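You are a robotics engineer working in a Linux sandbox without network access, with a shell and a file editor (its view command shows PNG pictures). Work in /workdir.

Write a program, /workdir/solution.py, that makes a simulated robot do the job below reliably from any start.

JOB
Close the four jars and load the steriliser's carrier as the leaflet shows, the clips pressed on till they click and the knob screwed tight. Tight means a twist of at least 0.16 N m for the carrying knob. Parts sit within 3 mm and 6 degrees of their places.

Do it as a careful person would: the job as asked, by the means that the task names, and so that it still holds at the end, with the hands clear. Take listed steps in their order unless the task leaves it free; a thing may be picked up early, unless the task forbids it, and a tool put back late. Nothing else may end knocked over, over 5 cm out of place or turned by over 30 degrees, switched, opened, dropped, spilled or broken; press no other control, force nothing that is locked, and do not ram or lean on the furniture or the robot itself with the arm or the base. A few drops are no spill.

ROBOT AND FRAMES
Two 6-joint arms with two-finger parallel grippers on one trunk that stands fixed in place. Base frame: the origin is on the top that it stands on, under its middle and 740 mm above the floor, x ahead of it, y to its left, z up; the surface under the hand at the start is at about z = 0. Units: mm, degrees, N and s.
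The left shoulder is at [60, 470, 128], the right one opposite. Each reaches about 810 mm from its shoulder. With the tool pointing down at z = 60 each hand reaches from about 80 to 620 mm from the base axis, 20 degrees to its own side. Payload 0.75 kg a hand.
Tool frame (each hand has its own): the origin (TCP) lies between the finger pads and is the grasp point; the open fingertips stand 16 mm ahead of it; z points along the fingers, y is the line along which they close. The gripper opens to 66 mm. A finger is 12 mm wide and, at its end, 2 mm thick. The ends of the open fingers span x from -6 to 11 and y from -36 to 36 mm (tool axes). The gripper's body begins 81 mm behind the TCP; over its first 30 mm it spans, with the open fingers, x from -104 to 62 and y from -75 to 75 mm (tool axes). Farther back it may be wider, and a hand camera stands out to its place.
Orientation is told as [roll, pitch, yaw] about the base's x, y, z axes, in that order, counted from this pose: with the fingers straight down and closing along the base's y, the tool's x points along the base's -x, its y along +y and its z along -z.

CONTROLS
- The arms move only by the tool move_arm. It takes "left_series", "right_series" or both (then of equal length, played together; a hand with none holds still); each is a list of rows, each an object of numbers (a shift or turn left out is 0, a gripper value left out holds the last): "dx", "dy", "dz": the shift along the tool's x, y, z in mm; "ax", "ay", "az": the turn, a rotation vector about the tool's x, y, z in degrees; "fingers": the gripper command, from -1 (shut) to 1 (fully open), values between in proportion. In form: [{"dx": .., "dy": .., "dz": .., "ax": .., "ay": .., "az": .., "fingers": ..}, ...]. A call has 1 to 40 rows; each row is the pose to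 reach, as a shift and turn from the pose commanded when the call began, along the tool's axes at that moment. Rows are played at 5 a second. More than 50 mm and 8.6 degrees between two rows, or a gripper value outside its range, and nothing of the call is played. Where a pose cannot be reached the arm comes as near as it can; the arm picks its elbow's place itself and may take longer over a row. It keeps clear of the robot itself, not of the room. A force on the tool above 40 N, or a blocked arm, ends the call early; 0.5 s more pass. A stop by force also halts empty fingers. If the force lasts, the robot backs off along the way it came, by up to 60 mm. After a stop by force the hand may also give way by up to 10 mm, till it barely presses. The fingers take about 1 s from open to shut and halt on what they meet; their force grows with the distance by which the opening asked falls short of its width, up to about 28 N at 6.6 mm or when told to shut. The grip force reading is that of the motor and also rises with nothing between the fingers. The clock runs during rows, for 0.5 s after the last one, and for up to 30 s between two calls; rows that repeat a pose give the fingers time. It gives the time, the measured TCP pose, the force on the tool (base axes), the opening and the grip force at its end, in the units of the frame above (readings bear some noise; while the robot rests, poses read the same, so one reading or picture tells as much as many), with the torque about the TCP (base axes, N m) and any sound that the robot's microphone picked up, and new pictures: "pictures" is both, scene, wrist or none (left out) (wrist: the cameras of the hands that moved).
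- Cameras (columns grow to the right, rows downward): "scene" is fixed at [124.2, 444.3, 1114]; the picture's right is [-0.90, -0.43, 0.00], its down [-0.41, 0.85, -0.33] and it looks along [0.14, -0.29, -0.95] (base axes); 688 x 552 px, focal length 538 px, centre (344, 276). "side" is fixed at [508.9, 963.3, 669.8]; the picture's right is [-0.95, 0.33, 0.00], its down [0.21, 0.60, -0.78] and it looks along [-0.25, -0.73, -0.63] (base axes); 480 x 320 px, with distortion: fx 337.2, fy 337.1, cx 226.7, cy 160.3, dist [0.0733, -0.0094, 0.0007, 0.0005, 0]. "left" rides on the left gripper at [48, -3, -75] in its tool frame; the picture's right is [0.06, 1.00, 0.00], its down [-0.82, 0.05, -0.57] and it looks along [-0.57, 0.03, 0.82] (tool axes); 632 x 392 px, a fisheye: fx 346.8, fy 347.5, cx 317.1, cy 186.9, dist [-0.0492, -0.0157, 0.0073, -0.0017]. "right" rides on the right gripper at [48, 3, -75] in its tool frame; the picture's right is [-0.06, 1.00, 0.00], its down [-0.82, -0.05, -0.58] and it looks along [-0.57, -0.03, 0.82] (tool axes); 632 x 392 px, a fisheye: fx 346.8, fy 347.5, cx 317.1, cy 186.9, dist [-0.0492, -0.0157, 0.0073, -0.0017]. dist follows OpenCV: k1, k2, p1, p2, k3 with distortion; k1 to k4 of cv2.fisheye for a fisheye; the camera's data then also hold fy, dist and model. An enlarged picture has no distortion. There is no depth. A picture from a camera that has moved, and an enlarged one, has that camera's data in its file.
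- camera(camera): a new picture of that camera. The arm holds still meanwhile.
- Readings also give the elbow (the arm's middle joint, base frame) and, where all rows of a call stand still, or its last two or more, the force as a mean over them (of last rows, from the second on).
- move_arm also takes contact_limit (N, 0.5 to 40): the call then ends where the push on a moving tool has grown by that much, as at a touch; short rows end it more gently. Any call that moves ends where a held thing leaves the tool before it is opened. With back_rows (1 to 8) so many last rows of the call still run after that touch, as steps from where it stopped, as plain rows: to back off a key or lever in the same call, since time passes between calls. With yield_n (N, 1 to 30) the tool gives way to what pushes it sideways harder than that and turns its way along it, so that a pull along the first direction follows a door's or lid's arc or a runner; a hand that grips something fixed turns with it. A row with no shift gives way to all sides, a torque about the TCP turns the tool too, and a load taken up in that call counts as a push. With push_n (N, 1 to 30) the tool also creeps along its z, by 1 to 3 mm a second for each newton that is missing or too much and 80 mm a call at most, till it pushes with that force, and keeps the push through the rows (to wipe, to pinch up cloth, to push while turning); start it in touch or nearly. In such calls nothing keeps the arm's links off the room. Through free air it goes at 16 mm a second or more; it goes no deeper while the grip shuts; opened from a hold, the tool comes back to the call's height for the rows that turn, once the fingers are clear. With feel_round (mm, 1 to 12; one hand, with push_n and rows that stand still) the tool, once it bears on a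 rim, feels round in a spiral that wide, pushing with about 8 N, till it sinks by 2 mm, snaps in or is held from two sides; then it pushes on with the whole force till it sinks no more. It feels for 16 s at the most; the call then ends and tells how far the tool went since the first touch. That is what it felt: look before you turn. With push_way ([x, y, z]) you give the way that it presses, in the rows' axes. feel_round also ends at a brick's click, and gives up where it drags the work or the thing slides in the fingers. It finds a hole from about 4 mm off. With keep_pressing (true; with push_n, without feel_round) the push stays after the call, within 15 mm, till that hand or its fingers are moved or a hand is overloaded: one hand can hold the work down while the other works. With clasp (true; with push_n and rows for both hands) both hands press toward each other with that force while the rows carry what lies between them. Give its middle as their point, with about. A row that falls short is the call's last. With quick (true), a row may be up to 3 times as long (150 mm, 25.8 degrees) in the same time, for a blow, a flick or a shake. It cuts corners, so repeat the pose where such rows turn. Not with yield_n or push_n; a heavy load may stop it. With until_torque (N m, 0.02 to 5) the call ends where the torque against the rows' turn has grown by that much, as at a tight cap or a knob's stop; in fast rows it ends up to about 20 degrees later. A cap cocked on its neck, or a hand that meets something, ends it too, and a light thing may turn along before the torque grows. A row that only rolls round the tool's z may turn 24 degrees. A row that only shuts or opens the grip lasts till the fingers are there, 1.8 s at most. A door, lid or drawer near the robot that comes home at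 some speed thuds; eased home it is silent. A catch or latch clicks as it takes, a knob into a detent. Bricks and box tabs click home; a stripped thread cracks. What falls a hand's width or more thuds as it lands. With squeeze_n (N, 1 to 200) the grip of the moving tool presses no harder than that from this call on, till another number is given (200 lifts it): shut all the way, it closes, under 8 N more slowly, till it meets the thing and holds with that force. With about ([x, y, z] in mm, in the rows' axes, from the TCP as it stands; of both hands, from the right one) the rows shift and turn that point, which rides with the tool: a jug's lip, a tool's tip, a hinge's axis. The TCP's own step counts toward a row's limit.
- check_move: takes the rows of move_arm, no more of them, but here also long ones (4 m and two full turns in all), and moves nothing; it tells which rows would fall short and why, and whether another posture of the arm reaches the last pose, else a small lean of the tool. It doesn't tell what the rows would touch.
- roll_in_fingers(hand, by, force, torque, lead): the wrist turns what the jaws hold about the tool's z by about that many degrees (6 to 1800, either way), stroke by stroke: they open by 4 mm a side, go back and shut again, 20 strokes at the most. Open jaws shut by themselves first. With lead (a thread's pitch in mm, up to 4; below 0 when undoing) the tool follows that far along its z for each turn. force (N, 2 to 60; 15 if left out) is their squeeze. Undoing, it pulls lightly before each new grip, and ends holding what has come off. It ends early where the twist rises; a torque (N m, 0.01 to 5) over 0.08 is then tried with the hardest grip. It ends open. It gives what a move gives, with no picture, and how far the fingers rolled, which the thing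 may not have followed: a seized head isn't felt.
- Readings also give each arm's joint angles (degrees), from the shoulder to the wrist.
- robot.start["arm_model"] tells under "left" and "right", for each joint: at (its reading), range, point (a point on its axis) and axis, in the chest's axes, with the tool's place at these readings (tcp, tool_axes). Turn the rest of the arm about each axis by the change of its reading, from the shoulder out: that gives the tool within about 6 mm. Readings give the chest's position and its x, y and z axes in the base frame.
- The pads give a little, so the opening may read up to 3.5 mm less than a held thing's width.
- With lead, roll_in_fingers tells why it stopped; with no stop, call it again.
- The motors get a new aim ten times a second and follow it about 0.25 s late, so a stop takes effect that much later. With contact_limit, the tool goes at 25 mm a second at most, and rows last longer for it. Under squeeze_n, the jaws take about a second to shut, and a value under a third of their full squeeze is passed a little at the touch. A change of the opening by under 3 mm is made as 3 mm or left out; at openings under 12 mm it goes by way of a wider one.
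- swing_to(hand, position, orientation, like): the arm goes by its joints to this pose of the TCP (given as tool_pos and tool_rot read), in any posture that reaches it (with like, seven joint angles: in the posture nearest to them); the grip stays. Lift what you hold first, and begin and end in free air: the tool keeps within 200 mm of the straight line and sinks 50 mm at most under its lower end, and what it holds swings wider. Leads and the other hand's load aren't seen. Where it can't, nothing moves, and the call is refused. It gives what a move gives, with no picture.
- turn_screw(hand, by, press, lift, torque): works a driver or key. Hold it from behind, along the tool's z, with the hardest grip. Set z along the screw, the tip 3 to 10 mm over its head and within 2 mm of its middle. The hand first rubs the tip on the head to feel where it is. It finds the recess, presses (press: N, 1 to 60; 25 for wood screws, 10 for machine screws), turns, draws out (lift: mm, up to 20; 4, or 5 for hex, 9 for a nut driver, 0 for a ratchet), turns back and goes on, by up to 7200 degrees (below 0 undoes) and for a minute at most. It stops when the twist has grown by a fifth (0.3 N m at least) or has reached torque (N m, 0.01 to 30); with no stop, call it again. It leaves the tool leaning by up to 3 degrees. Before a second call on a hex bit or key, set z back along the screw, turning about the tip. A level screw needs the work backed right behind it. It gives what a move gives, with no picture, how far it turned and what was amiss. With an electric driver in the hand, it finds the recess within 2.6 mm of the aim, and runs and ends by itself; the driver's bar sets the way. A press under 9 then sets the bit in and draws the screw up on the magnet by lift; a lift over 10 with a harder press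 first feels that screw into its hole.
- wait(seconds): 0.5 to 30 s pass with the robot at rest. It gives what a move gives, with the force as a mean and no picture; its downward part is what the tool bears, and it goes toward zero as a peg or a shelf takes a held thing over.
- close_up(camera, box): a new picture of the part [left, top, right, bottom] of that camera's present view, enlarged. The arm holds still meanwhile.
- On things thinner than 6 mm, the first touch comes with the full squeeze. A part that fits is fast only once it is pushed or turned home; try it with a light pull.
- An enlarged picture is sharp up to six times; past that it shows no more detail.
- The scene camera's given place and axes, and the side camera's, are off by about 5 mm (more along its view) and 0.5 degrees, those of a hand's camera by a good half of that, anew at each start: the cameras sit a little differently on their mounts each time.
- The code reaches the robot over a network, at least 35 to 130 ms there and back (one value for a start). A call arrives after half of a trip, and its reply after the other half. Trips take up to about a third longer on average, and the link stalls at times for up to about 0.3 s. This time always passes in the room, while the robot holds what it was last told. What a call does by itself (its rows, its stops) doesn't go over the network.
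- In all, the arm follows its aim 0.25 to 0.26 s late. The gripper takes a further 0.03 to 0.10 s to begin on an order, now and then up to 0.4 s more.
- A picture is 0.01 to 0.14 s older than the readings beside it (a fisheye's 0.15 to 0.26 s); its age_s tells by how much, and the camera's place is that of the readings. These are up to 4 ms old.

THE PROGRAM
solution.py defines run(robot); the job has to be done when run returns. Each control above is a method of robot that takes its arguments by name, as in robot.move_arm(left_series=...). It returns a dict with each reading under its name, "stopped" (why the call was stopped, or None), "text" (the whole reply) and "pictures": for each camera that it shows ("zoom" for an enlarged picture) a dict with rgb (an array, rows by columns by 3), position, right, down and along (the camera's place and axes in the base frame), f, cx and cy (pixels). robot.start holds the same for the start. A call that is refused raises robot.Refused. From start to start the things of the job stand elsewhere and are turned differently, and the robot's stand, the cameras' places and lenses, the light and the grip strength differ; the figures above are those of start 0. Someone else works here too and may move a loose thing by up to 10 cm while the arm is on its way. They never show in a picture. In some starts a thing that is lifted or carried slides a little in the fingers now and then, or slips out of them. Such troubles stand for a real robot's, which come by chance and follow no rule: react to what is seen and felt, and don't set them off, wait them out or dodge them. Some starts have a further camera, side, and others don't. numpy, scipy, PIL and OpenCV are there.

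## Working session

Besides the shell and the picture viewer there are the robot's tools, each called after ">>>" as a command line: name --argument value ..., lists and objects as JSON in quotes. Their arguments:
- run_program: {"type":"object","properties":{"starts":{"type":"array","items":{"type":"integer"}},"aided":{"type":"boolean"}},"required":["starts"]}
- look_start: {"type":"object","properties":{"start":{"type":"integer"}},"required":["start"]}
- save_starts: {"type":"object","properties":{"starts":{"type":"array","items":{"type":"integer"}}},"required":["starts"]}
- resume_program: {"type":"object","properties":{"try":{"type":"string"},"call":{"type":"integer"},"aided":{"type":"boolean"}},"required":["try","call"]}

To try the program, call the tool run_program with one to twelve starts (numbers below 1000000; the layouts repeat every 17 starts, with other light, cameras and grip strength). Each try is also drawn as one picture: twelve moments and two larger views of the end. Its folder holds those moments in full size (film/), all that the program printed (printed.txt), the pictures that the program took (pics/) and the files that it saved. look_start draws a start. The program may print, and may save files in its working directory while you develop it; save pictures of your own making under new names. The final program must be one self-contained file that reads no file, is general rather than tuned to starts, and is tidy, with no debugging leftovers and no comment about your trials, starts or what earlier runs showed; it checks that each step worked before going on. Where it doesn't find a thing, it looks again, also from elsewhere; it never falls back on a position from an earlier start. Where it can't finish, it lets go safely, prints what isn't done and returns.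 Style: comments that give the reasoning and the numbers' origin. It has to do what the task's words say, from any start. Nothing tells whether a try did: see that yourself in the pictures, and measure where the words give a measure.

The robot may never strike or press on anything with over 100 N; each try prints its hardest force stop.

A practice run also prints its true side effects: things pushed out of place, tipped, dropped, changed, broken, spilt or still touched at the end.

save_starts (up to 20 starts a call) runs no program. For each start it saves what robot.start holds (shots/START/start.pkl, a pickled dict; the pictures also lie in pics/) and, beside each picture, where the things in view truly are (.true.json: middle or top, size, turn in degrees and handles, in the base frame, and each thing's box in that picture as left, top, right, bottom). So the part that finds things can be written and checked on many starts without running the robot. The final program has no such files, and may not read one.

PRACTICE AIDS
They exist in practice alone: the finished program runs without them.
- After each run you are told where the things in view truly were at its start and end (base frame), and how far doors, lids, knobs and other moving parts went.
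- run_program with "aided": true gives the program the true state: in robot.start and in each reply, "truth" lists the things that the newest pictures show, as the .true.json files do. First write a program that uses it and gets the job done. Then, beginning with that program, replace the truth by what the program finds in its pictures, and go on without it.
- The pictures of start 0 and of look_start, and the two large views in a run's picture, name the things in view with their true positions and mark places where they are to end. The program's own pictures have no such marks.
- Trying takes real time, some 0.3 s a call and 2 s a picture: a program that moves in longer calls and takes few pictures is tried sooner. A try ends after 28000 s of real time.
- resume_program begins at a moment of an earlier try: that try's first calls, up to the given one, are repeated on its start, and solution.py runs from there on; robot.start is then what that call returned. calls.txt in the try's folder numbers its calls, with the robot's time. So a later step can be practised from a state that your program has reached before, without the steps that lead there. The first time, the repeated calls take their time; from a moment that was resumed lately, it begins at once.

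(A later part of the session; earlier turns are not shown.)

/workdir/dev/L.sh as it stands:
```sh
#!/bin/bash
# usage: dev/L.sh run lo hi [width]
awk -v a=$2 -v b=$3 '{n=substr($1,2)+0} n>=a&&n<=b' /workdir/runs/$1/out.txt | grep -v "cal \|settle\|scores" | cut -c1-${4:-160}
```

View /tmp/m.png

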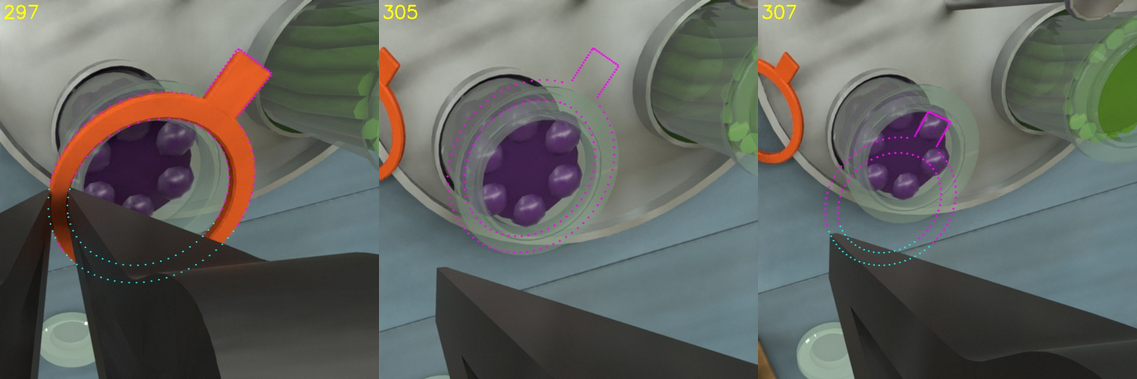

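```bash
cd /workdir && dev/L.sh 047_start301 296 930 220 | grep -E "plan|TROUBLE|EXAMINE|found|gripped|in hand|LET GO|REFUSED|DRAW|BRING" | head -120
```

```text
[297] in hand seal [ 0.06 -0.04 -0.09 -0.04 -0.06 -0.11] score 0.95 seen 0.62 open 4.6 slide [ 0.24 -0.37  0.59 -0.02 -0.67  1.26]
[307] TROUBLE the seal is not where it was ['  File "solution.py", line 2186, in look_at', '           ~~~~~~~~~~~~^^^^^^^^^^^^^^^^^^^^^^^^^^^^^', '    raise Lost(thing)']
[314]   found seal []
[320] EXAMINE seal [387.1    5.03  93.48] {0, 90, 12} [] score 0.11 [356.88   6.08  91.3    0.02   0.2  -15.18] 0.1960885664145581
[320] EXAMINE seal [387.1    5.03  93.48] {0, 90, 12} [14, 30] score 0.12 [361.06 -11.23 103.89  20.86  25.27  10.26] 32.726029570204204
[337]   found seal ['[ 285. -300.    1.] 0.76/0.97', '[ 286. -386.    1.] 0.78/0.96']
[337]   found seal ['[366. -71.   1.] 0.42/0.44']
[346] EXAMINE seal [366.3  -71.35   1.4 ] {0} [] score 0.21 [358.63 -50.    -1.8   -1.28   0.51 121.03] 1.1375367494946265
[346] EXAMINE seal [366.3  -71.35   1.4 ] {0} [14, 30] score 0.21 [358.63 -50.    -1.8   -1.28   0.51 121.03] 1.1375367494946265
[346]   found seal ['[ 285. -300.    1.] 0.76/0.97', '[ 286. -386.    1.] 0.78/0.96', '[309.  -5.  17.] 0.72/0.52', '[369. -67.   1.] 0.45/0.38']
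[352] EXAMINE seal [308.71  -4.81  17.42] {0, 90, 12} [] score 0.96 [293.37   5.21  89.58   0.01  -0.17  43.95] 0.17089748525671009
[360]   found seal []
[360]   found seal []
[366]   found seal []
[366]   found seal []
[369]   found seal ['[ 284. -378.   17.] 0.78/0.95', '[ 282. -294.   17.] 0.77/0.95']
[369]   found seal ['[ 284. -378.   17.] 0.78/0.95', '[ 282. -294.   17.] 0.77/0.95']
[375]   found seal []
[375]   found seal []
[378]   found seal ['[ 281. -293.   17.] 0.71/0.93', '[ 288. -312.    1.] 0.70/0.92']
[378]   found seal ['[ 281. -293.   17.] 0.71/0.93', '[ 288. -312.    1.] 0.70/0.92']
[385]   found seal []
[385]   found seal []
[388]   found seal []
[388]   found seal []
[391]   found seal []
[391]   found seal []
[397]   found seal []
[397]   found seal []
[400]   found seal []
[400]   found seal []
[403]   found seal []
[403]   found seal ['[235. -19.  17.] 0.41/0.42', '[350. -51.   1.] 0.45/0.30']
[406]   found seal []
[406]   found seal []
[409]   found seal []
[409]   found seal ['[274. -57.  17.] 0.40/0.44']
[412]   found seal []
[412]   found seal ['[370. -75.   1.] 0.37/0.38']
[419]   found seal ['[ 283. -378.   17.] 0.76/0.95', '[ 281. -294.   17.] 0.74/0.94']
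[419]   found seal ['[ 283. -378.   17.] 0.76/0.95', '[ 281. -294.   17.] 0.74/0.94']
[422]   found seal []
[422]   found seal []
[425]   found seal ['[ 282. -294.   17.] 0.78/0.98', '[ 288. -384.    1.] 0.39/0.94']
[425]   found seal ['[ 282. -294.   17.] 0.78/0.98', '[ 288. -384.    1.] 0.39/0.94', '[358. -60.  17.] 0.72/0.47']
[432]   found seal []
[432]   found seal []
[435]   found seal []
[435]   found seal []
[441]   found seal ['[ 282. -294.   17.] 0.76/0.96', '[ 284. -378.   17.] 0.48/0.98']
[441]   found seal ['[ 282. -294.   17.] 0.76/0.96', '[ 284. -378.   17.] 0.48/0.98']
[448]   found seal []
[448]   found seal ['[339. -52.  17.] 0.43/0.31']
[448] plan [('right', 45, 0, [389.0, 4.0])] 1.74
[466] gripped 4.8 32.6 skew [0. 0.]
[469] in hand seal [-1.36 -0.24  0.05  0.09 -0.24  0.92] score 0.96 seen 0.62 open 4.8 slide [-0.18 -0.23  0.49  0.09  0.2   0.92]
[475] in hand seal [ 0.08 -0.07 -0.06 -0.    0.   -0.15] score 0.95 seen 0.62 open 4.8 slide [-0.17 -0.3   0.43  0.08  0.2   0.77]
[485] LET GO seal [0.15 0.4  1.74] -0.5708416565256016 1.9801049629504988
[496] plan [('right', 16, 15, [296.0, 98.0])] 2.5
[509] gripped 4.8 32.8 skew [0. 0.]
[512] in hand seal [ 0.24 -0.28 -0.12 -0.34 -0.22  0.17] score 0.95 seen 0.62 open 4.8 slide [ 0.82 -0.31  0.91 -0.34 -0.1   0.17]
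[519] in hand seal [-0.14  0.04 -0.24 -0.21 -0.19  0.25] score 0.95 seen 0.62 open 4.8 slide [ 0.81 -0.29  0.78 -0.55 -0.29  0.42]
[529] LET GO seal [ 0.37 -0.44  0.76] -2.766060750095221 0.33864840759696674
[550] TROUBLE the seal is not where it was ['  File "solution.py", line 2186, in look_at', '           ~~~~~~~~~~~~^^^^^^^^^^^^^^^^^^^^^^^^^^^^^', '    raise Lost(thing)']
[557]   found seal []
[563] EXAMINE seal [294.25 100.57  91.25] {0, 90, 12} [] score 0.06 [ 295.96   86.97    0.44    0.38    0.31 -103.1 ] 0.42753951172053245
[563] EXAMINE seal [294.25 100.57  91.25] {0, 90, 12} [14, 30] score 0.08 [ 297.18   86.96   29.35   38.51    2.77 -102.89] 33.428239485645776
[579]   found seal []
[579]   found seal ['[423. -20.  17.] 0.37/0.34']
[587] EXAMINE seal [423.36 -20.22  17.41] {0, 24, 12} [] score 0.07 [402.21 -34.77  16.47   0.07   0.09 135.02] 0.09271590560601921
[587] EXAMINE seal [423.36 -20.22  17.41] {0, 24, 12} [14, 30] score 0.07 [402.21 -34.77  16.47   0.07   0.09 135.02] 0.09271590560601921
[587]   found seal ['[402.  -5.  17.] 0.76/0.51', '[309.  -5.  17.] 0.72/0.52', '[369. -67.   1.] 0.40/0.37']
[593] EXAMINE seal [402.13  -5.46  17.41] {0, 90, 12, 96} [] score 0.92 [386.37   4.45  90.11   0.09  -0.2  134.04] 0.17666621603508098
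[599] EXAMINE seal [308.69  -4.82  17.42] {0, 90, 12} [] score 0.96 [293.08   4.96  89.78   0.03  -0.2   43.93] 0.19206994005977085
[607]   found seal []
[607]   found seal []
[613]   found seal []
[613]   found seal []
[616]   found seal []
[616]   found seal []
[622]   found seal []
[622]   found seal []
[625]   found seal []
[625]   found seal []
[632]   found seal []
[632]   found seal []
[635]   found seal []
[635]   found seal []
[638]   found seal []
[638]   found seal []
[644]   found seal []
[644]   found seal []
[647]   found seal []
[647]   found seal []
[650]   found seal []
[650]   found seal ['[236. -19.  17.] 0.41/0.44', '[355. -48.  17.] 0.48/0.31']
[653]   found seal []
[653]   found seal []
[660]   found seal []
[660]   found seal []
[666]   found seal []
[666]   found seal ['[269. -65.   1.] 0.36/0.45']
[673]   found seal []
[673]   found seal []
[676]   found seal []
[676]   found seal []
[679]   found seal []
[679]   found seal ['[358. -60.  17.] 0.60/0.61']
[685] EXAMINE seal [357.87 -60.49  17.43] {0, 24, 12} [] score 0.17 [356.68 -51.08   2.43  -2.79  -1.79  -8.27] 3.309119561179759
[685] EXAMINE seal [357.87 -60.49  17.43] {0, 24, 12} [14, 30] score 0.90 [359.66 -55.98  16.12  28.76 -38.46 118.46] 39.436770546243885
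[685] plan [('right', 2, 20, [110.0, 160.0]), ('left', 2, 20, [295.0, 99.0])] 2.99
[697] gripped 8.7 33.1 skew [0. 0.]
[700] in hand seal [ 0.78 -0.09 -0.02 -0.19  0.27 -0.71] score 0.97 seen 0.47 open 8.7 slide [ 0.67  0.24  0.52 -0.19  0.26 -0.71]
[705] in hand seal [ 0.05  0.07 -0.07 -0.07  0.06  0.03] score 0.96 seen 0.47 open 8.7 slide [ 0.69  0.27  0.48 -0.26  0.32 -0.68]
[712] plan [('left', 2, 20, [295.0, 99.0])] 1.53
[730] TROUBLE the seal is not where it was ['  File "solution.py", line 2475, in fetch', '    ~~~~~~~~~^^^^^^^^^^^^^^^^^^^^^^^^', '    raise Lost(thing)']
[734]   found seal ['[ 18. 149.   1.] 0.80/0.94']
[740] EXAMINE seal [ 17.55 148.71   1.41] {0} [] score 0.94 [ 17.77 154.48  -1.01   0.2   -0.49 -87.18] 0.4801100016256997
[740] plan [('left', 35, 0, [390.0, 99.0])] 1.76
[753] gripped 4.8 33.0 skew [0. 0.]
```

```bash
cd /workdir && wc -l src/* && cat src/k_job.py
```

```text
   121 src/a_geometry.py
   103 src/b_camera.py
   353 src/c_arm.py
   151 src/d_room.py
   234 src/e_edges.py
   103 src/f_shapes.py
   241 src/g_find.py
   398 src/h_bench.py
   265 src/i_plan.py
   393 src/j_hands.py
   465 src/k_job.py
  2827 total
# ---------------------------------------------------------------------------------------------
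# The job
# ---------------------------------------------------------------------------------------------

# The knob drops 3.5 mm over its stud before the thread begins; it sinks by 1.25 mm a turn.
THREAD, PITCH = 8.5, 1.25
TIGHT = 0.42    # N m as read: twice what is asked, with the wrist's friction on top


class Seat:
    """A place for one thing, given in the carrier's frame. In a stack it is centred on the seat below."""

    def __init__(self, kind, local, below=None):
        self.kind, self.local, self.below, self.thing = kind, local, below, None

    @property
    def stack(self):
        return [self.below.thing, *self.below.stack] if self.below else []

    def pose(self, carrier):
        pose = carrier.pose @ self.local
        if self.below and self.below.thing:
            pose[:2, 3] = self.below.thing.pose[:2, 3]
        return pose

    def miss(self, thing, carrier):
        """A thing's shift from this seat along the seat's axes, and its turn about the upright."""
        local = inverse(self.pose(carrier)) @ thing.pose
        return local[:3, 3], wrap(bearing(local[:3, 0]), 360 / len(HANDLING[self.kind].turns))

    def holds(self, thing, carrier):
        """A seal or a clip stands high, and may lean, until it is pressed; the tube has some play."""
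        offset, yaw = self.miss(thing, carrier)
        high, leaning = (7, 9) if self.kind in (SEAL, CLIP, THERMOMETER) else (4.5, 3.5)
        return length(offset[:2]) < 4.5 and abs(offset[2]) < high and lean(thing.pose) < leaning and abs(yaw) < 20


def leaflet_steps():
    """The leaflet's steps in their order, each a list of seats that may be filled in any order.

    Its view from above, with the tube at the top, gives each jar's ring and each seal's tab, and
    has all clips lie crosswise.
    """
    stacks = []
    for jar, ring, tab in zip(JARS, (135, 45, 225, 315), (135, 45, 45, 135)):
        foot, stack = turn("z", ring) @ shift(RING_RADIUS, 0, SEAT_LEVEL) @ turn("z", -ring), [None]
        for kind, height, yaw in ((jar, 0, 0), (SEAL, 77, tab), (LID, 74.1, 0), (CLIP, 91.1, 0)):
            stack.append(Seat(kind, foot @ shift(0, 0, height) @ turn("z", yaw), stack[-1]))
        stacks.append(stack[1:])
    return [*map(list, zip(*stacks)), [Seat(KNOB, shift(0, 0, WASHER_TOP))], [Seat(THERMOMETER, shift(0, TUBE_Y, SEAT_LEVEL))]]


def askew(tools, direction):
    """A cost for fingers that do not close along this direction."""
    return 2 * np.sin(np.radians(bearing(tools[:, :3, 1]) - bearing(direction))) ** 2


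def all_round(pose, make, *arguments):
    """The tool poses that make() gives for each tilt, at each turn about the pose's z axis."""
    height, *rest = arguments
    return ((pose @ turn("z", ROUND))[:, None] @ np.array([make(height, tilt, *rest) for tilt in TILTS])).reshape(-1, 4, 4)


class Job(Hands):
    SPARE_TRIES = 10    # for each thing

    def __init__(self, robot):
        super().__init__(robot)
        self.steps = leaflet_steps()
        self.failures = []      # (thing, arm, grip) of the moves that went wrong
        self.move = None
        self.false_alarms = 0   # how often a hand has missed the carrier in this step, though it stood in its place
        self.handy = set()      # things that need not be brought out before their turn
        self.tight = False

    @property
    def seated(self):
        return [seat.thing for step in self.steps for seat in step if seat.thing]

    def loose(self, kind):
        return [thing for thing in self.all(kind) if thing not in self.seated]

    # ----- one thing

    def choose(self, seats):
        """The next thing and its seat: as few things as possible should have to change hands."""
        things = list(dict.fromkeys(thing for seat in seats for thing in self.loose(seat.kind)))
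        handling = HANDLING[seats[0].kind]
        places = np.array([seat.pose(self.carrier) for seat in seats])
        at_things = grip_costs(self.arms, handling, np.array([thing.pose for thing in things]))
        costs = np.minimum(at_things[:, None] + 1.5 * grip_costs(self.arms, handling, places), 4).min(3)
        for (i, thing), (j, seat) in itertools.product(enumerate(things), enumerate(seats)):
            costs[i, j] += 1e3 * (thing.kind is not seat.kind) + 2 * sum(failed is thing for failed, *_ in self.failures)
            # One that lies askew on a seat has to be seen to before another is put there.
            costs[i, j] -= 100 * (length((thing.pose - places[j])[:2, 3]) < 35)
        pairs = zip(*optimize.linear_sum_assignment(costs.min(2)))
        i, j = min(pairs, key=lambda pair: np.min(costs[pair] + [arm in self.parked for arm in self.arms]))
        return things[i], seats[j]

    def fetch(self, thing, seat, coming=()):
        """Get the thing into a grip that can seat it, by way of the table where it needs another.

        With blocks that are yet to come, it is only brought to a place where it can wait.
        """
        for _ in range(6):
            under = [other for other in self.seated if length((other.pose - thing.pose)[:2, 3]) < 20]
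            here, there = self.blocks(thing, *under), self.blocks(thing, *seat.stack)
            self.move = thing, None, None
            arm, grip, stop = plan(self.arms, thing, seat.pose(self.carrier), here, there,
                                   [failure[1:] for failure in self.failures], coming)
            self.move = thing, arm, grip
            arm.heard = ""
            self.take(arm, thing, grip, here)
            if thing.kind is CLIP and under and self.snaps_on():
                return self.let_go(seat.pose(self.carrier))
            self.raise_load(here)
            if stop is None:
                return
            self.put_down(stop, [*here, *coming])
            if coming:
                return
        raise Trouble(f"the {thing.kind.name} does not get to its place")

    def snaps_on(self):
        """A clip that is to be set straight may snap on as it is gripped, and would carry its jar off."""
        load, arm = self.load, self.load.arm
        self.lift(shift(0, 0, 10) @ load.taken_at)
        if "snap" in arm.heard:
            arm.go(arm.line(load.taken_at), pace=5)
        return "snap" in arm.heard

    def bring_out(self, seat):
        """Move the things of this seat's kind that the closed jars would hem in, while a hand gets at them."""
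        # The jars have 2 mm of play, and what only the scene camera has seen is known to about 4 mm.
        coming = [part + block(0, 0, 4, 6) for upper in itertools.chain(*self.steps[:4])
                  for part in Thing(upper.kind, upper.pose(self.carrier)).blocks()]
        for thing in self.loose(seat.kind):
            if thing not in self.handy:
                now, later = (picking_costs(self.arms, thing, blocks).min()
                              for blocks in (self.blocks(thing), self.blocks(thing, *self.all(*JARS)) + coming))
                if later > now + 0.5 and len(self.failures) < 3:
                    log('BRING OUT',thing.kind.name,thing.middle,now,later)  # DEV
                    self.fetch(thing, seat, coming)
                if np.isfinite(min(now, later)):    # else a loose jar may be in the way, which will go
                    self.handy.add(thing)

    def put_in(self, seat):
        """Lower the load into its seat. Where it lands on the rim, it is lifted and aimed anew."""
        load = self.load
        hosts = [thing for thing in seat.stack if thing.kind is not LID]    # clear glass hardly shows
        if not hosts and self.false_alarms < 2:     # else the scene camera's measure of the carrier has to do
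            hosts = [self.carrier]
        load.arm.heard = ""
        for _ in range(3):
            tool = self.carry(seat.pose(self.carrier), self.blocks(load.thing, *seat.stack), hosts)
            self.cur=(tool,seat);snap(self)  # DEV
            mouth = load.handling.mouth
            if seat.kind is KNOB:
                if self.lower(tool, mouth, THREAD - 4) < mouth + 2 and self.start_thread(tool):
                    return tool
            elif self.lower(tool, mouth, load.grip.drop or -1.5) < max(0.6 * mouth, load.grip.drop + 4.5):
                return tool
            load.arm.go(load.arm.line(shift(0, 0, load.handling.lift) @ tool), pace=10)
        raise Trouble(f"the {seat.kind.name} does not go in")

    def fill(self, thing, seat):
        # What was lost from sight may have been found in its seat; then only pressed parts are set anew.
        if not self.load and (seat.kind in (SEAL, CLIP) or not seat.holds(thing, self.carrier)):
            self.fetch(thing, seat)
        if self.load:
            self.mount(thing, seat)
        seat.thing = thing
        log('PLACED',thing.kind.name,*seat.miss(thing,self.carrier),lean(thing.pose),'t',max(a.reply['t'] for a in self.arms));truth(thing.kind.name,thing.middle);snap(self)  # DEV

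    def mount(self, thing, seat):
        """Put the held thing into its seat, see that it sits true, and press it home if it needs that."""
        arm = self.load.arm
        tool = self.put_in(seat)
        self.let_go()
        if seat.kind is KNOB:
            thing.pose = shift(0, 0, THREAD) @ seat.pose(self.carrier)
        elif seat.kind is CLIP and "snap" in arm.heard:
            thing.pose = seat.pose(self.carrier)    # a soft one snaps on while it is lowered
        else:
            drop = max(seat.miss(thing, self.carrier)[0][2] - 3, 0)     # what was let go above its seat has fallen in
            thing.pose = shift(0, 0, -drop) @ thing.pose
            thing.pose = self.look_at(arm, thing, tool, 5)
            log('LET GO',thing.kind.name,*seat.miss(thing,self.carrier),lean(thing.pose));truth(thing.kind.name,thing.middle)  # DEV
            if not seat.holds(thing, self.carrier):
                raise Trouble(f"the {thing.kind.name} sits askew")
        if seat.kind is SEAL:
            self.press_seal(arm, thing, seat, tool)
        if seat.kind is CLIP and "snap" not in arm.heard:
            self.press_clip(arm, thing, seat, tool)

    # ----- seals and clips

    def press(self, arm, thing, seat, top, opening, direction, forces):
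        """Press with the fingertips on the thing's top, harder step by step, or till it snaps."""
        flat = shift(*thing.pose[:2, 3], seat.pose(self.carrier)[2, 3]) @ turn("z", bearing(direction))
        tools = all_round(flat, touch, top)
        tool = self.reach_over(arm, tools, opening, self.blocks(thing, *seat.stack), askew(tools, direction))
        arm.settle(shift(0, 0, 8) @ tool, TIP, UP, (0.8, 0.8, 2))
        arm.advance(shift(0, 0, -2) @ tool)
        for force in forces:
            log('  press',arm.miss(tool,TIP),arm.reply[arm.side+'_wrist_force'],arm.reply['stopped'],arm.reply.get('heard'))  # DEV
            if arm.stopped or "snap" in arm.heard:
                break
            arm.bear_down(force)
        log('  press',arm.miss(tool,TIP),arm.reply[arm.side+'_wrist_force'],arm.reply['stopped'],arm.reply.get('heard'))  # DEV
        arm.go(arm.line(shift(0, 0, 20) @ tool), pace=10)

    def square_seal(self, arm, seal, seat):
        """Pinch seal and flange together. That centres the seal, and the jar is turned with its tab."""
        axis = shift(*seal.pose[:2, 3] / 2 + seat.below.thing.pose[:2, 3] / 2, SEAT_LEVEL)
        tools = all_round(axis, pinch, 74.5, 2)
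        on_tab = askew(tools, seal.pose[:3, 0]) < 0.4       # within 27 degrees of it
        tool = self.reach_over(arm, tools, FULL_OPENING, self.blocks(seal, *seat.stack),
                               np.where(on_tab, np.inf, askew(tools, seal.pose[:3, 2])))
        arm.settle(tool, TIP, UP, (1.2, 1.2, 1.3))
        arm.set_fingers(0)
        _, yaw = seat.miss(seal, self.carrier)
        arm.advance(axis @ turn("z", -yaw) @ inverse(axis) @ tool)
        seal.pose = axis @ turn("z", -yaw) @ inverse(axis) @ seal.pose
        self.open_up(arm, FULL_OPENING)

    def press_seal(self, arm, seal, seat, tool):
        """A seal rests on the lip's chamfer until it is pushed down on both sides, with some 10 N."""
        for done in range(4):
            if lean(seal.pose) > 2.2 or abs(seat.miss(seal, self.carrier)[1]) > 2.5:
                self.square_seal(arm, seal, seat)
                seal.pose = self.look_at(arm, seal, tool, 4)
            self.press(arm, seal, seat, 4, 50, seal.pose[:3, 2], [9, 9])
            seal.pose = self.look_at(arm, seal, tool, 4)
            log('PRESSED',*seat.miss(seal,self.carrier),lean(seal.pose));truth('seal',seal.middle)  # DEV
            if lean(seal.pose) < 1.3 + 0.4 * done and abs(seat.miss(seal, self.carrier)[1]) < 2.5 + 0.5 * done:
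                return
        raise Trouble("the seal does not lie flat")

    def press_clip(self, arm, clip, seat, tool):
        """Press till it snaps. That centres it, but only from close by, and it cannot be turned afterwards."""
        seal = seat.stack[1]
        for _ in range(3):
            # The jar has 2 mm of play in its ring, and the clip may have pushed it.
            fit = self.fit(arm, seal, 3, settled=True)
            if fit.score > 0.5 and fit.seen > 0.25:
                seat.below.thing.pose[:2, 3] = seal.pose[:2, 3] = fit.pose[:2, 3]
            offset, yaw = seat.miss(clip, self.carrier)
            log('CLIP',offset,yaw,lean(clip.pose))  # DEV
            if abs(offset[1]) > 2 or abs(yaw) > 3:
                raise Trouble("the clip sits askew")
            # The robot ends a push at 40 N.
            self.press(arm, clip, seat, 10.4, 0, clip.pose[:3, 1], [4] * 10)
            if "snap" in arm.heard:
                clip.pose = seat.pose(self.carrier)
                return
            arm.set_fingers(50)
            clip.pose = self.look_at(arm, clip, tool, 5)
        raise Trouble("the clip does not snap on")

    # ----- the knob

    @staticmethod
    def stroke(arm, tool):
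        """The readings between which the wrist rolls the knob.

        A leaning tool tips its pads as it rolls, and is rolled only as far as keeps that under 11 degrees.
        """
        tilt = 180 - lean(tool)
        if tilt < 11:
            return -150, 150
        half = np.degrees(np.arcsin(np.sin(np.radians(11)) / np.sin(np.radians(tilt))))
        return np.clip(arm.solve(tool)[5] + [-half, half], -160, 160)

    @staticmethod
    def twist(arm):
        """The torque on the wrist's last joint. Its friction makes up about 0.05 N m of it."""
        return abs(arm.read_pose(arm.reply)[:3, 2] @ arm.reply[arm.side + "_wrist_torque"])

    def spin(self, arm, last, twists):
        """Roll the knob on to this reading of the wrist; tells whether it has met resistance.

        With 14 N the pads slip at about 0.3 N m, which spares the thread when the knob seats. But
        slipping pads creep off the knob, so the roll is slow, and ends at any rise over the twists so far.
        """
        arm.set_fingers(0, 14)
        for part in np.diff(np.linspace(arm.aim[5], last, int((last - arm.aim[5]) / 100) + 2)):
            stopped = arm.roll(part, 8, until_torque=0.15)
            log('  roll',arm.joints[5].round(1),round(self.twist(arm),2),arm.tool()[:3,3],arm.reply[arm.side+'_wrist_force'],stopped,arm.reply.get('heard'))  # DEV
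            if stopped or self.twist(arm) > np.median(twists) + 0.08:
                return True
            twists.append(self.twist(arm))
        return False

    def wring(self, arm):
        """Tighten with the full grip. The soft wrist gives 0.16 N m a degree, so single degrees dose it."""
        arm.set_fingers(0)
        twists = []
        while len(twists) < 14 and max(twists, default=0) < TIGHT:
            stopped = arm.roll(1, 2)
            log('  tighten',arm.joints[5].round(1),round(self.twist(arm),2),stopped,arm.reply.get('heard'))  # DEV
            if stopped:
                raise Trouble(f"the {arm.side} arm was stopped: {stopped}")
            twists.append(self.twist(arm))
        # Where the pads slip short of that, a steady 0.3 N m still leaves 0.16 beyond the most friction.
        return twists[-1] >= TIGHT or np.mean(twists[-6:]) > 0.3

    def start_thread(self, tool):
        """Give the knob a first turn, and try with a pull of some 5 N whether the thread has taken."""
        arm = self.load.arm
        arm.roll(min(120, self.stroke(arm, tool)[1] - arm.aim[5]), 12, until_torque=0.25)
        before = arm.tool()
        arm.follow(arm.line(shift(0, 0, 8) @ before), pace=4, learn=False)
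        log('PULL',arm.tool()[2,3]-before[2,3],arm.reply[arm.side+'_wrist_force'],arm.opening)  # DEV
        return arm.tool()[2, 3] - before[2, 3] < 4

    def tighten_knob(self):
        """Screw the knob down stroke by stroke, with the hand following it."""
        seat, handling = self.steps[4][0], HANDLING[KNOB]
        knob, place, blocks = seat.thing, seat.pose(self.carrier), self.blocks(seat.thing)
        costs = grip_costs(self.arms, handling, place[None], blocks)[0] + [2 * grip.cost for grip in handling.grips]
        best = np.unravel_index(costs.argmin(), costs.shape)
        arm, grip = self.arms[best[0]], handling.grips[best[1]]
        self.use(arm)
        self.set_opening(arm, FULL_OPENING)
        tool = best_turn(arm, knob, grip, place, blocks)[0] @ grip.pose
        with contextlib.suppress(Lost):     # it cannot leave its post, which tells its place well enough
            knob.pose[:2, 3] = self.look_at(arm, knob, tool, 4, settled=True)[:2, 3]
        tool = shift(*(knob.pose - place)[:2, 3]) @ tool
        first, last = self.stroke(arm, tool)
        log('KNOB',arm.side,180-lean(tool),first,last,(knob.pose-place)[:3,3])  # DEV
        felt, twists = False, [0.14]    # the most friction that the wrist shows
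        for done in range(int(3 * THREAD / PITCH * 360 / (last - first))):
            # Tipped pads may bind, so resistance is tried with a fresh grip in the middle of a stroke.
            roll = (first + last) / 2 if felt else first
            posture = np.append(arm.solve(shift(0, 0, knob.pose[2, 3] - WASHER_TOP) @ tool)[:5], roll)
            if not done:
                self.go_to(arm, arm.tool(posture) @ BACK_OFF)
            arm.go([posture], pace=40 if done else 10)
            arm.settle(arm.tool(posture), [0, 0, 0], UP, (0.8, 0.8, 2))
            tight = felt and self.wring(arm)
            felt = not felt and self.spin(arm, last, twists)
            knob.pose[2, 3] = max(WASHER_TOP, knob.pose[2, 3] - PITCH * (arm.joints[5] - roll) / 360)
            arm.set_fingers(FULL_OPENING)
            if tight:
                break
        self.open_up(arm, FULL_OPENING)
        log('TIGHT',tight,done,knob.pose[:3,3],'t',arm.reply['t'])  # DEV
        with contextlib.suppress(Lost):     # unseen, its height goes by the turns
            knob.pose = self.look_at(arm, knob, tool, 4)
        log('TIGHT',knob.pose[:3,3])  # DEV
        if not tight or knob.pose[2, 3] > WASHER_TOP + 3.5:
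            raise Trouble("the knob does not come tight on its washer")
        self.tight = True
        snap(self)  # DEV

    # ----- the whole job

    def attempt(self, action, tries):
        """Do something, and after each trouble put things in order and try again."""
        trouble = None
        for _ in range(tries):
            try:
                self.recover(trouble)
                return action()
            except Trouble as new:
                print("Trouble:", new)
                log('TROUBLE',new,_tb.format_exc().splitlines()[-6:-1:2]);snap(self)  # DEV
                trouble = new
                if self.move:
                    self.failures.append(self.move)
                    self.move = None
        raise trouble

    def recover(self, trouble):
        """Free the hand, and find what has been lost."""
        if self.load:
            self.confirm_load()
            # The thermometer's stand has less play than its tube, so the thermometer is kept in hand.
            if self.load.handling.rests:
                self.put_back()
        elif trouble:
            for arm in set(self.arms) - self.parked:
                self.step_back(arm, 0)
        if not isinstance(trouble, Lost):
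            return
        lost = trouble.thing
        self.lost.append(lost)
        if lost in (self.carrier, *self.seated):
            # The carrier may have been pushed. Only what is missed three times is taken to have left it.
            pushed = self.follow_carrier()
            self.false_alarms += lost is self.carrier and not pushed
            if pushed or lost is self.carrier or self.lost.count(lost) < 3:
                return
            for seat in itertools.chain(*self.steps):
                if lost in (seat.thing, *seat.stack):
                    seat.thing = None
        self.things.remove(lost)
        self.find(lost.kind, lost)

    def follow_carrier(self):
        """Find the carrier, and tell whether it has been pushed; what stands in it has gone along."""
        self.clear_view()
        pose = self.carrier.pose
        for spread, step, yaws in ((120, 4, np.arange(-40, 41, 4)), (4, 0.8, [0, -2, 2])):
            view = self.close_up(apply(pose, CARRIER.points * (1 + spread / 107)))
            fit = locate(CARRIER_SHAPE, view, pose @ turn("z", yaws), [8, 8, 1, 0.2, 0.2, 5], spread, step)
            pose = levelled(fit.pose)
        log('carrier now',gap(pose,self.carrier.pose),fit.score)  # DEV
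        if fit.score < 0.4:
            raise Lost(self.carrier)
        move = pose @ inverse(self.carrier.pose)
        for thing in (self.carrier, *self.seated):
            thing.pose = move @ thing.pose
        return length(gap(pose, inverse(move) @ pose)) > 4

    def advance(self):
        """Do the next thing in the first step of the leaflet that is not complete."""
        if self.steps[4][0].thing and not self.tight:
            return self.tighten_knob()
        seats, *later = filter(None, ([seat for seat in step if seat.thing is None] for step in self.steps))
        for step in later[:-1]:     # the thermometer, which comes last, can only wait in its stand
            self.bring_out(step[0])
        if not any(self.loose(seat.kind) for seat in seats):
            self.find(seats[0].kind)
            if not self.loose(seats[0].kind):
                raise Hopeless(f"no {seats[0].kind.name} is to be found")
        self.fill(*self.choose(seats))
        self.move, self.failures, self.false_alarms = None, [], 0

    def work(self):
        while self.undone():
            self.attempt(self.advance, self.SPARE_TRIES)

    def withdraw(self):
        """Set down what a hand still holds, and fold both arms away."""
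        for action in (self.confirm_load, self.put_back, self.set_down):
            if self.load:
                try_to(action)
        for arm in self.arms:
            try_to(self.park, arm)

    def undone(self):
        names = [seat.kind.name for step in self.steps for seat in step if seat.thing is None]
        return ([f"{name} not in place ({names.count(name)})" for name in dict.fromkeys(names)]
                + ["knob not tight"] * (not self.tight))


def try_to(action, *arguments):
    try:
        action(*arguments)
    except (Trouble, Hopeless) as trouble:
        print("Gave up:", trouble)


def run(robot):
    job = Job(robot)
    try_to(lambda: (job.attempt(job.set_up, 3), job.work()))
    job.withdraw()
    if job.undone():
        print("Not done:", "; ".join(job.undone()))
    else:
        print("The jars are closed and the carrier is loaded.")
```

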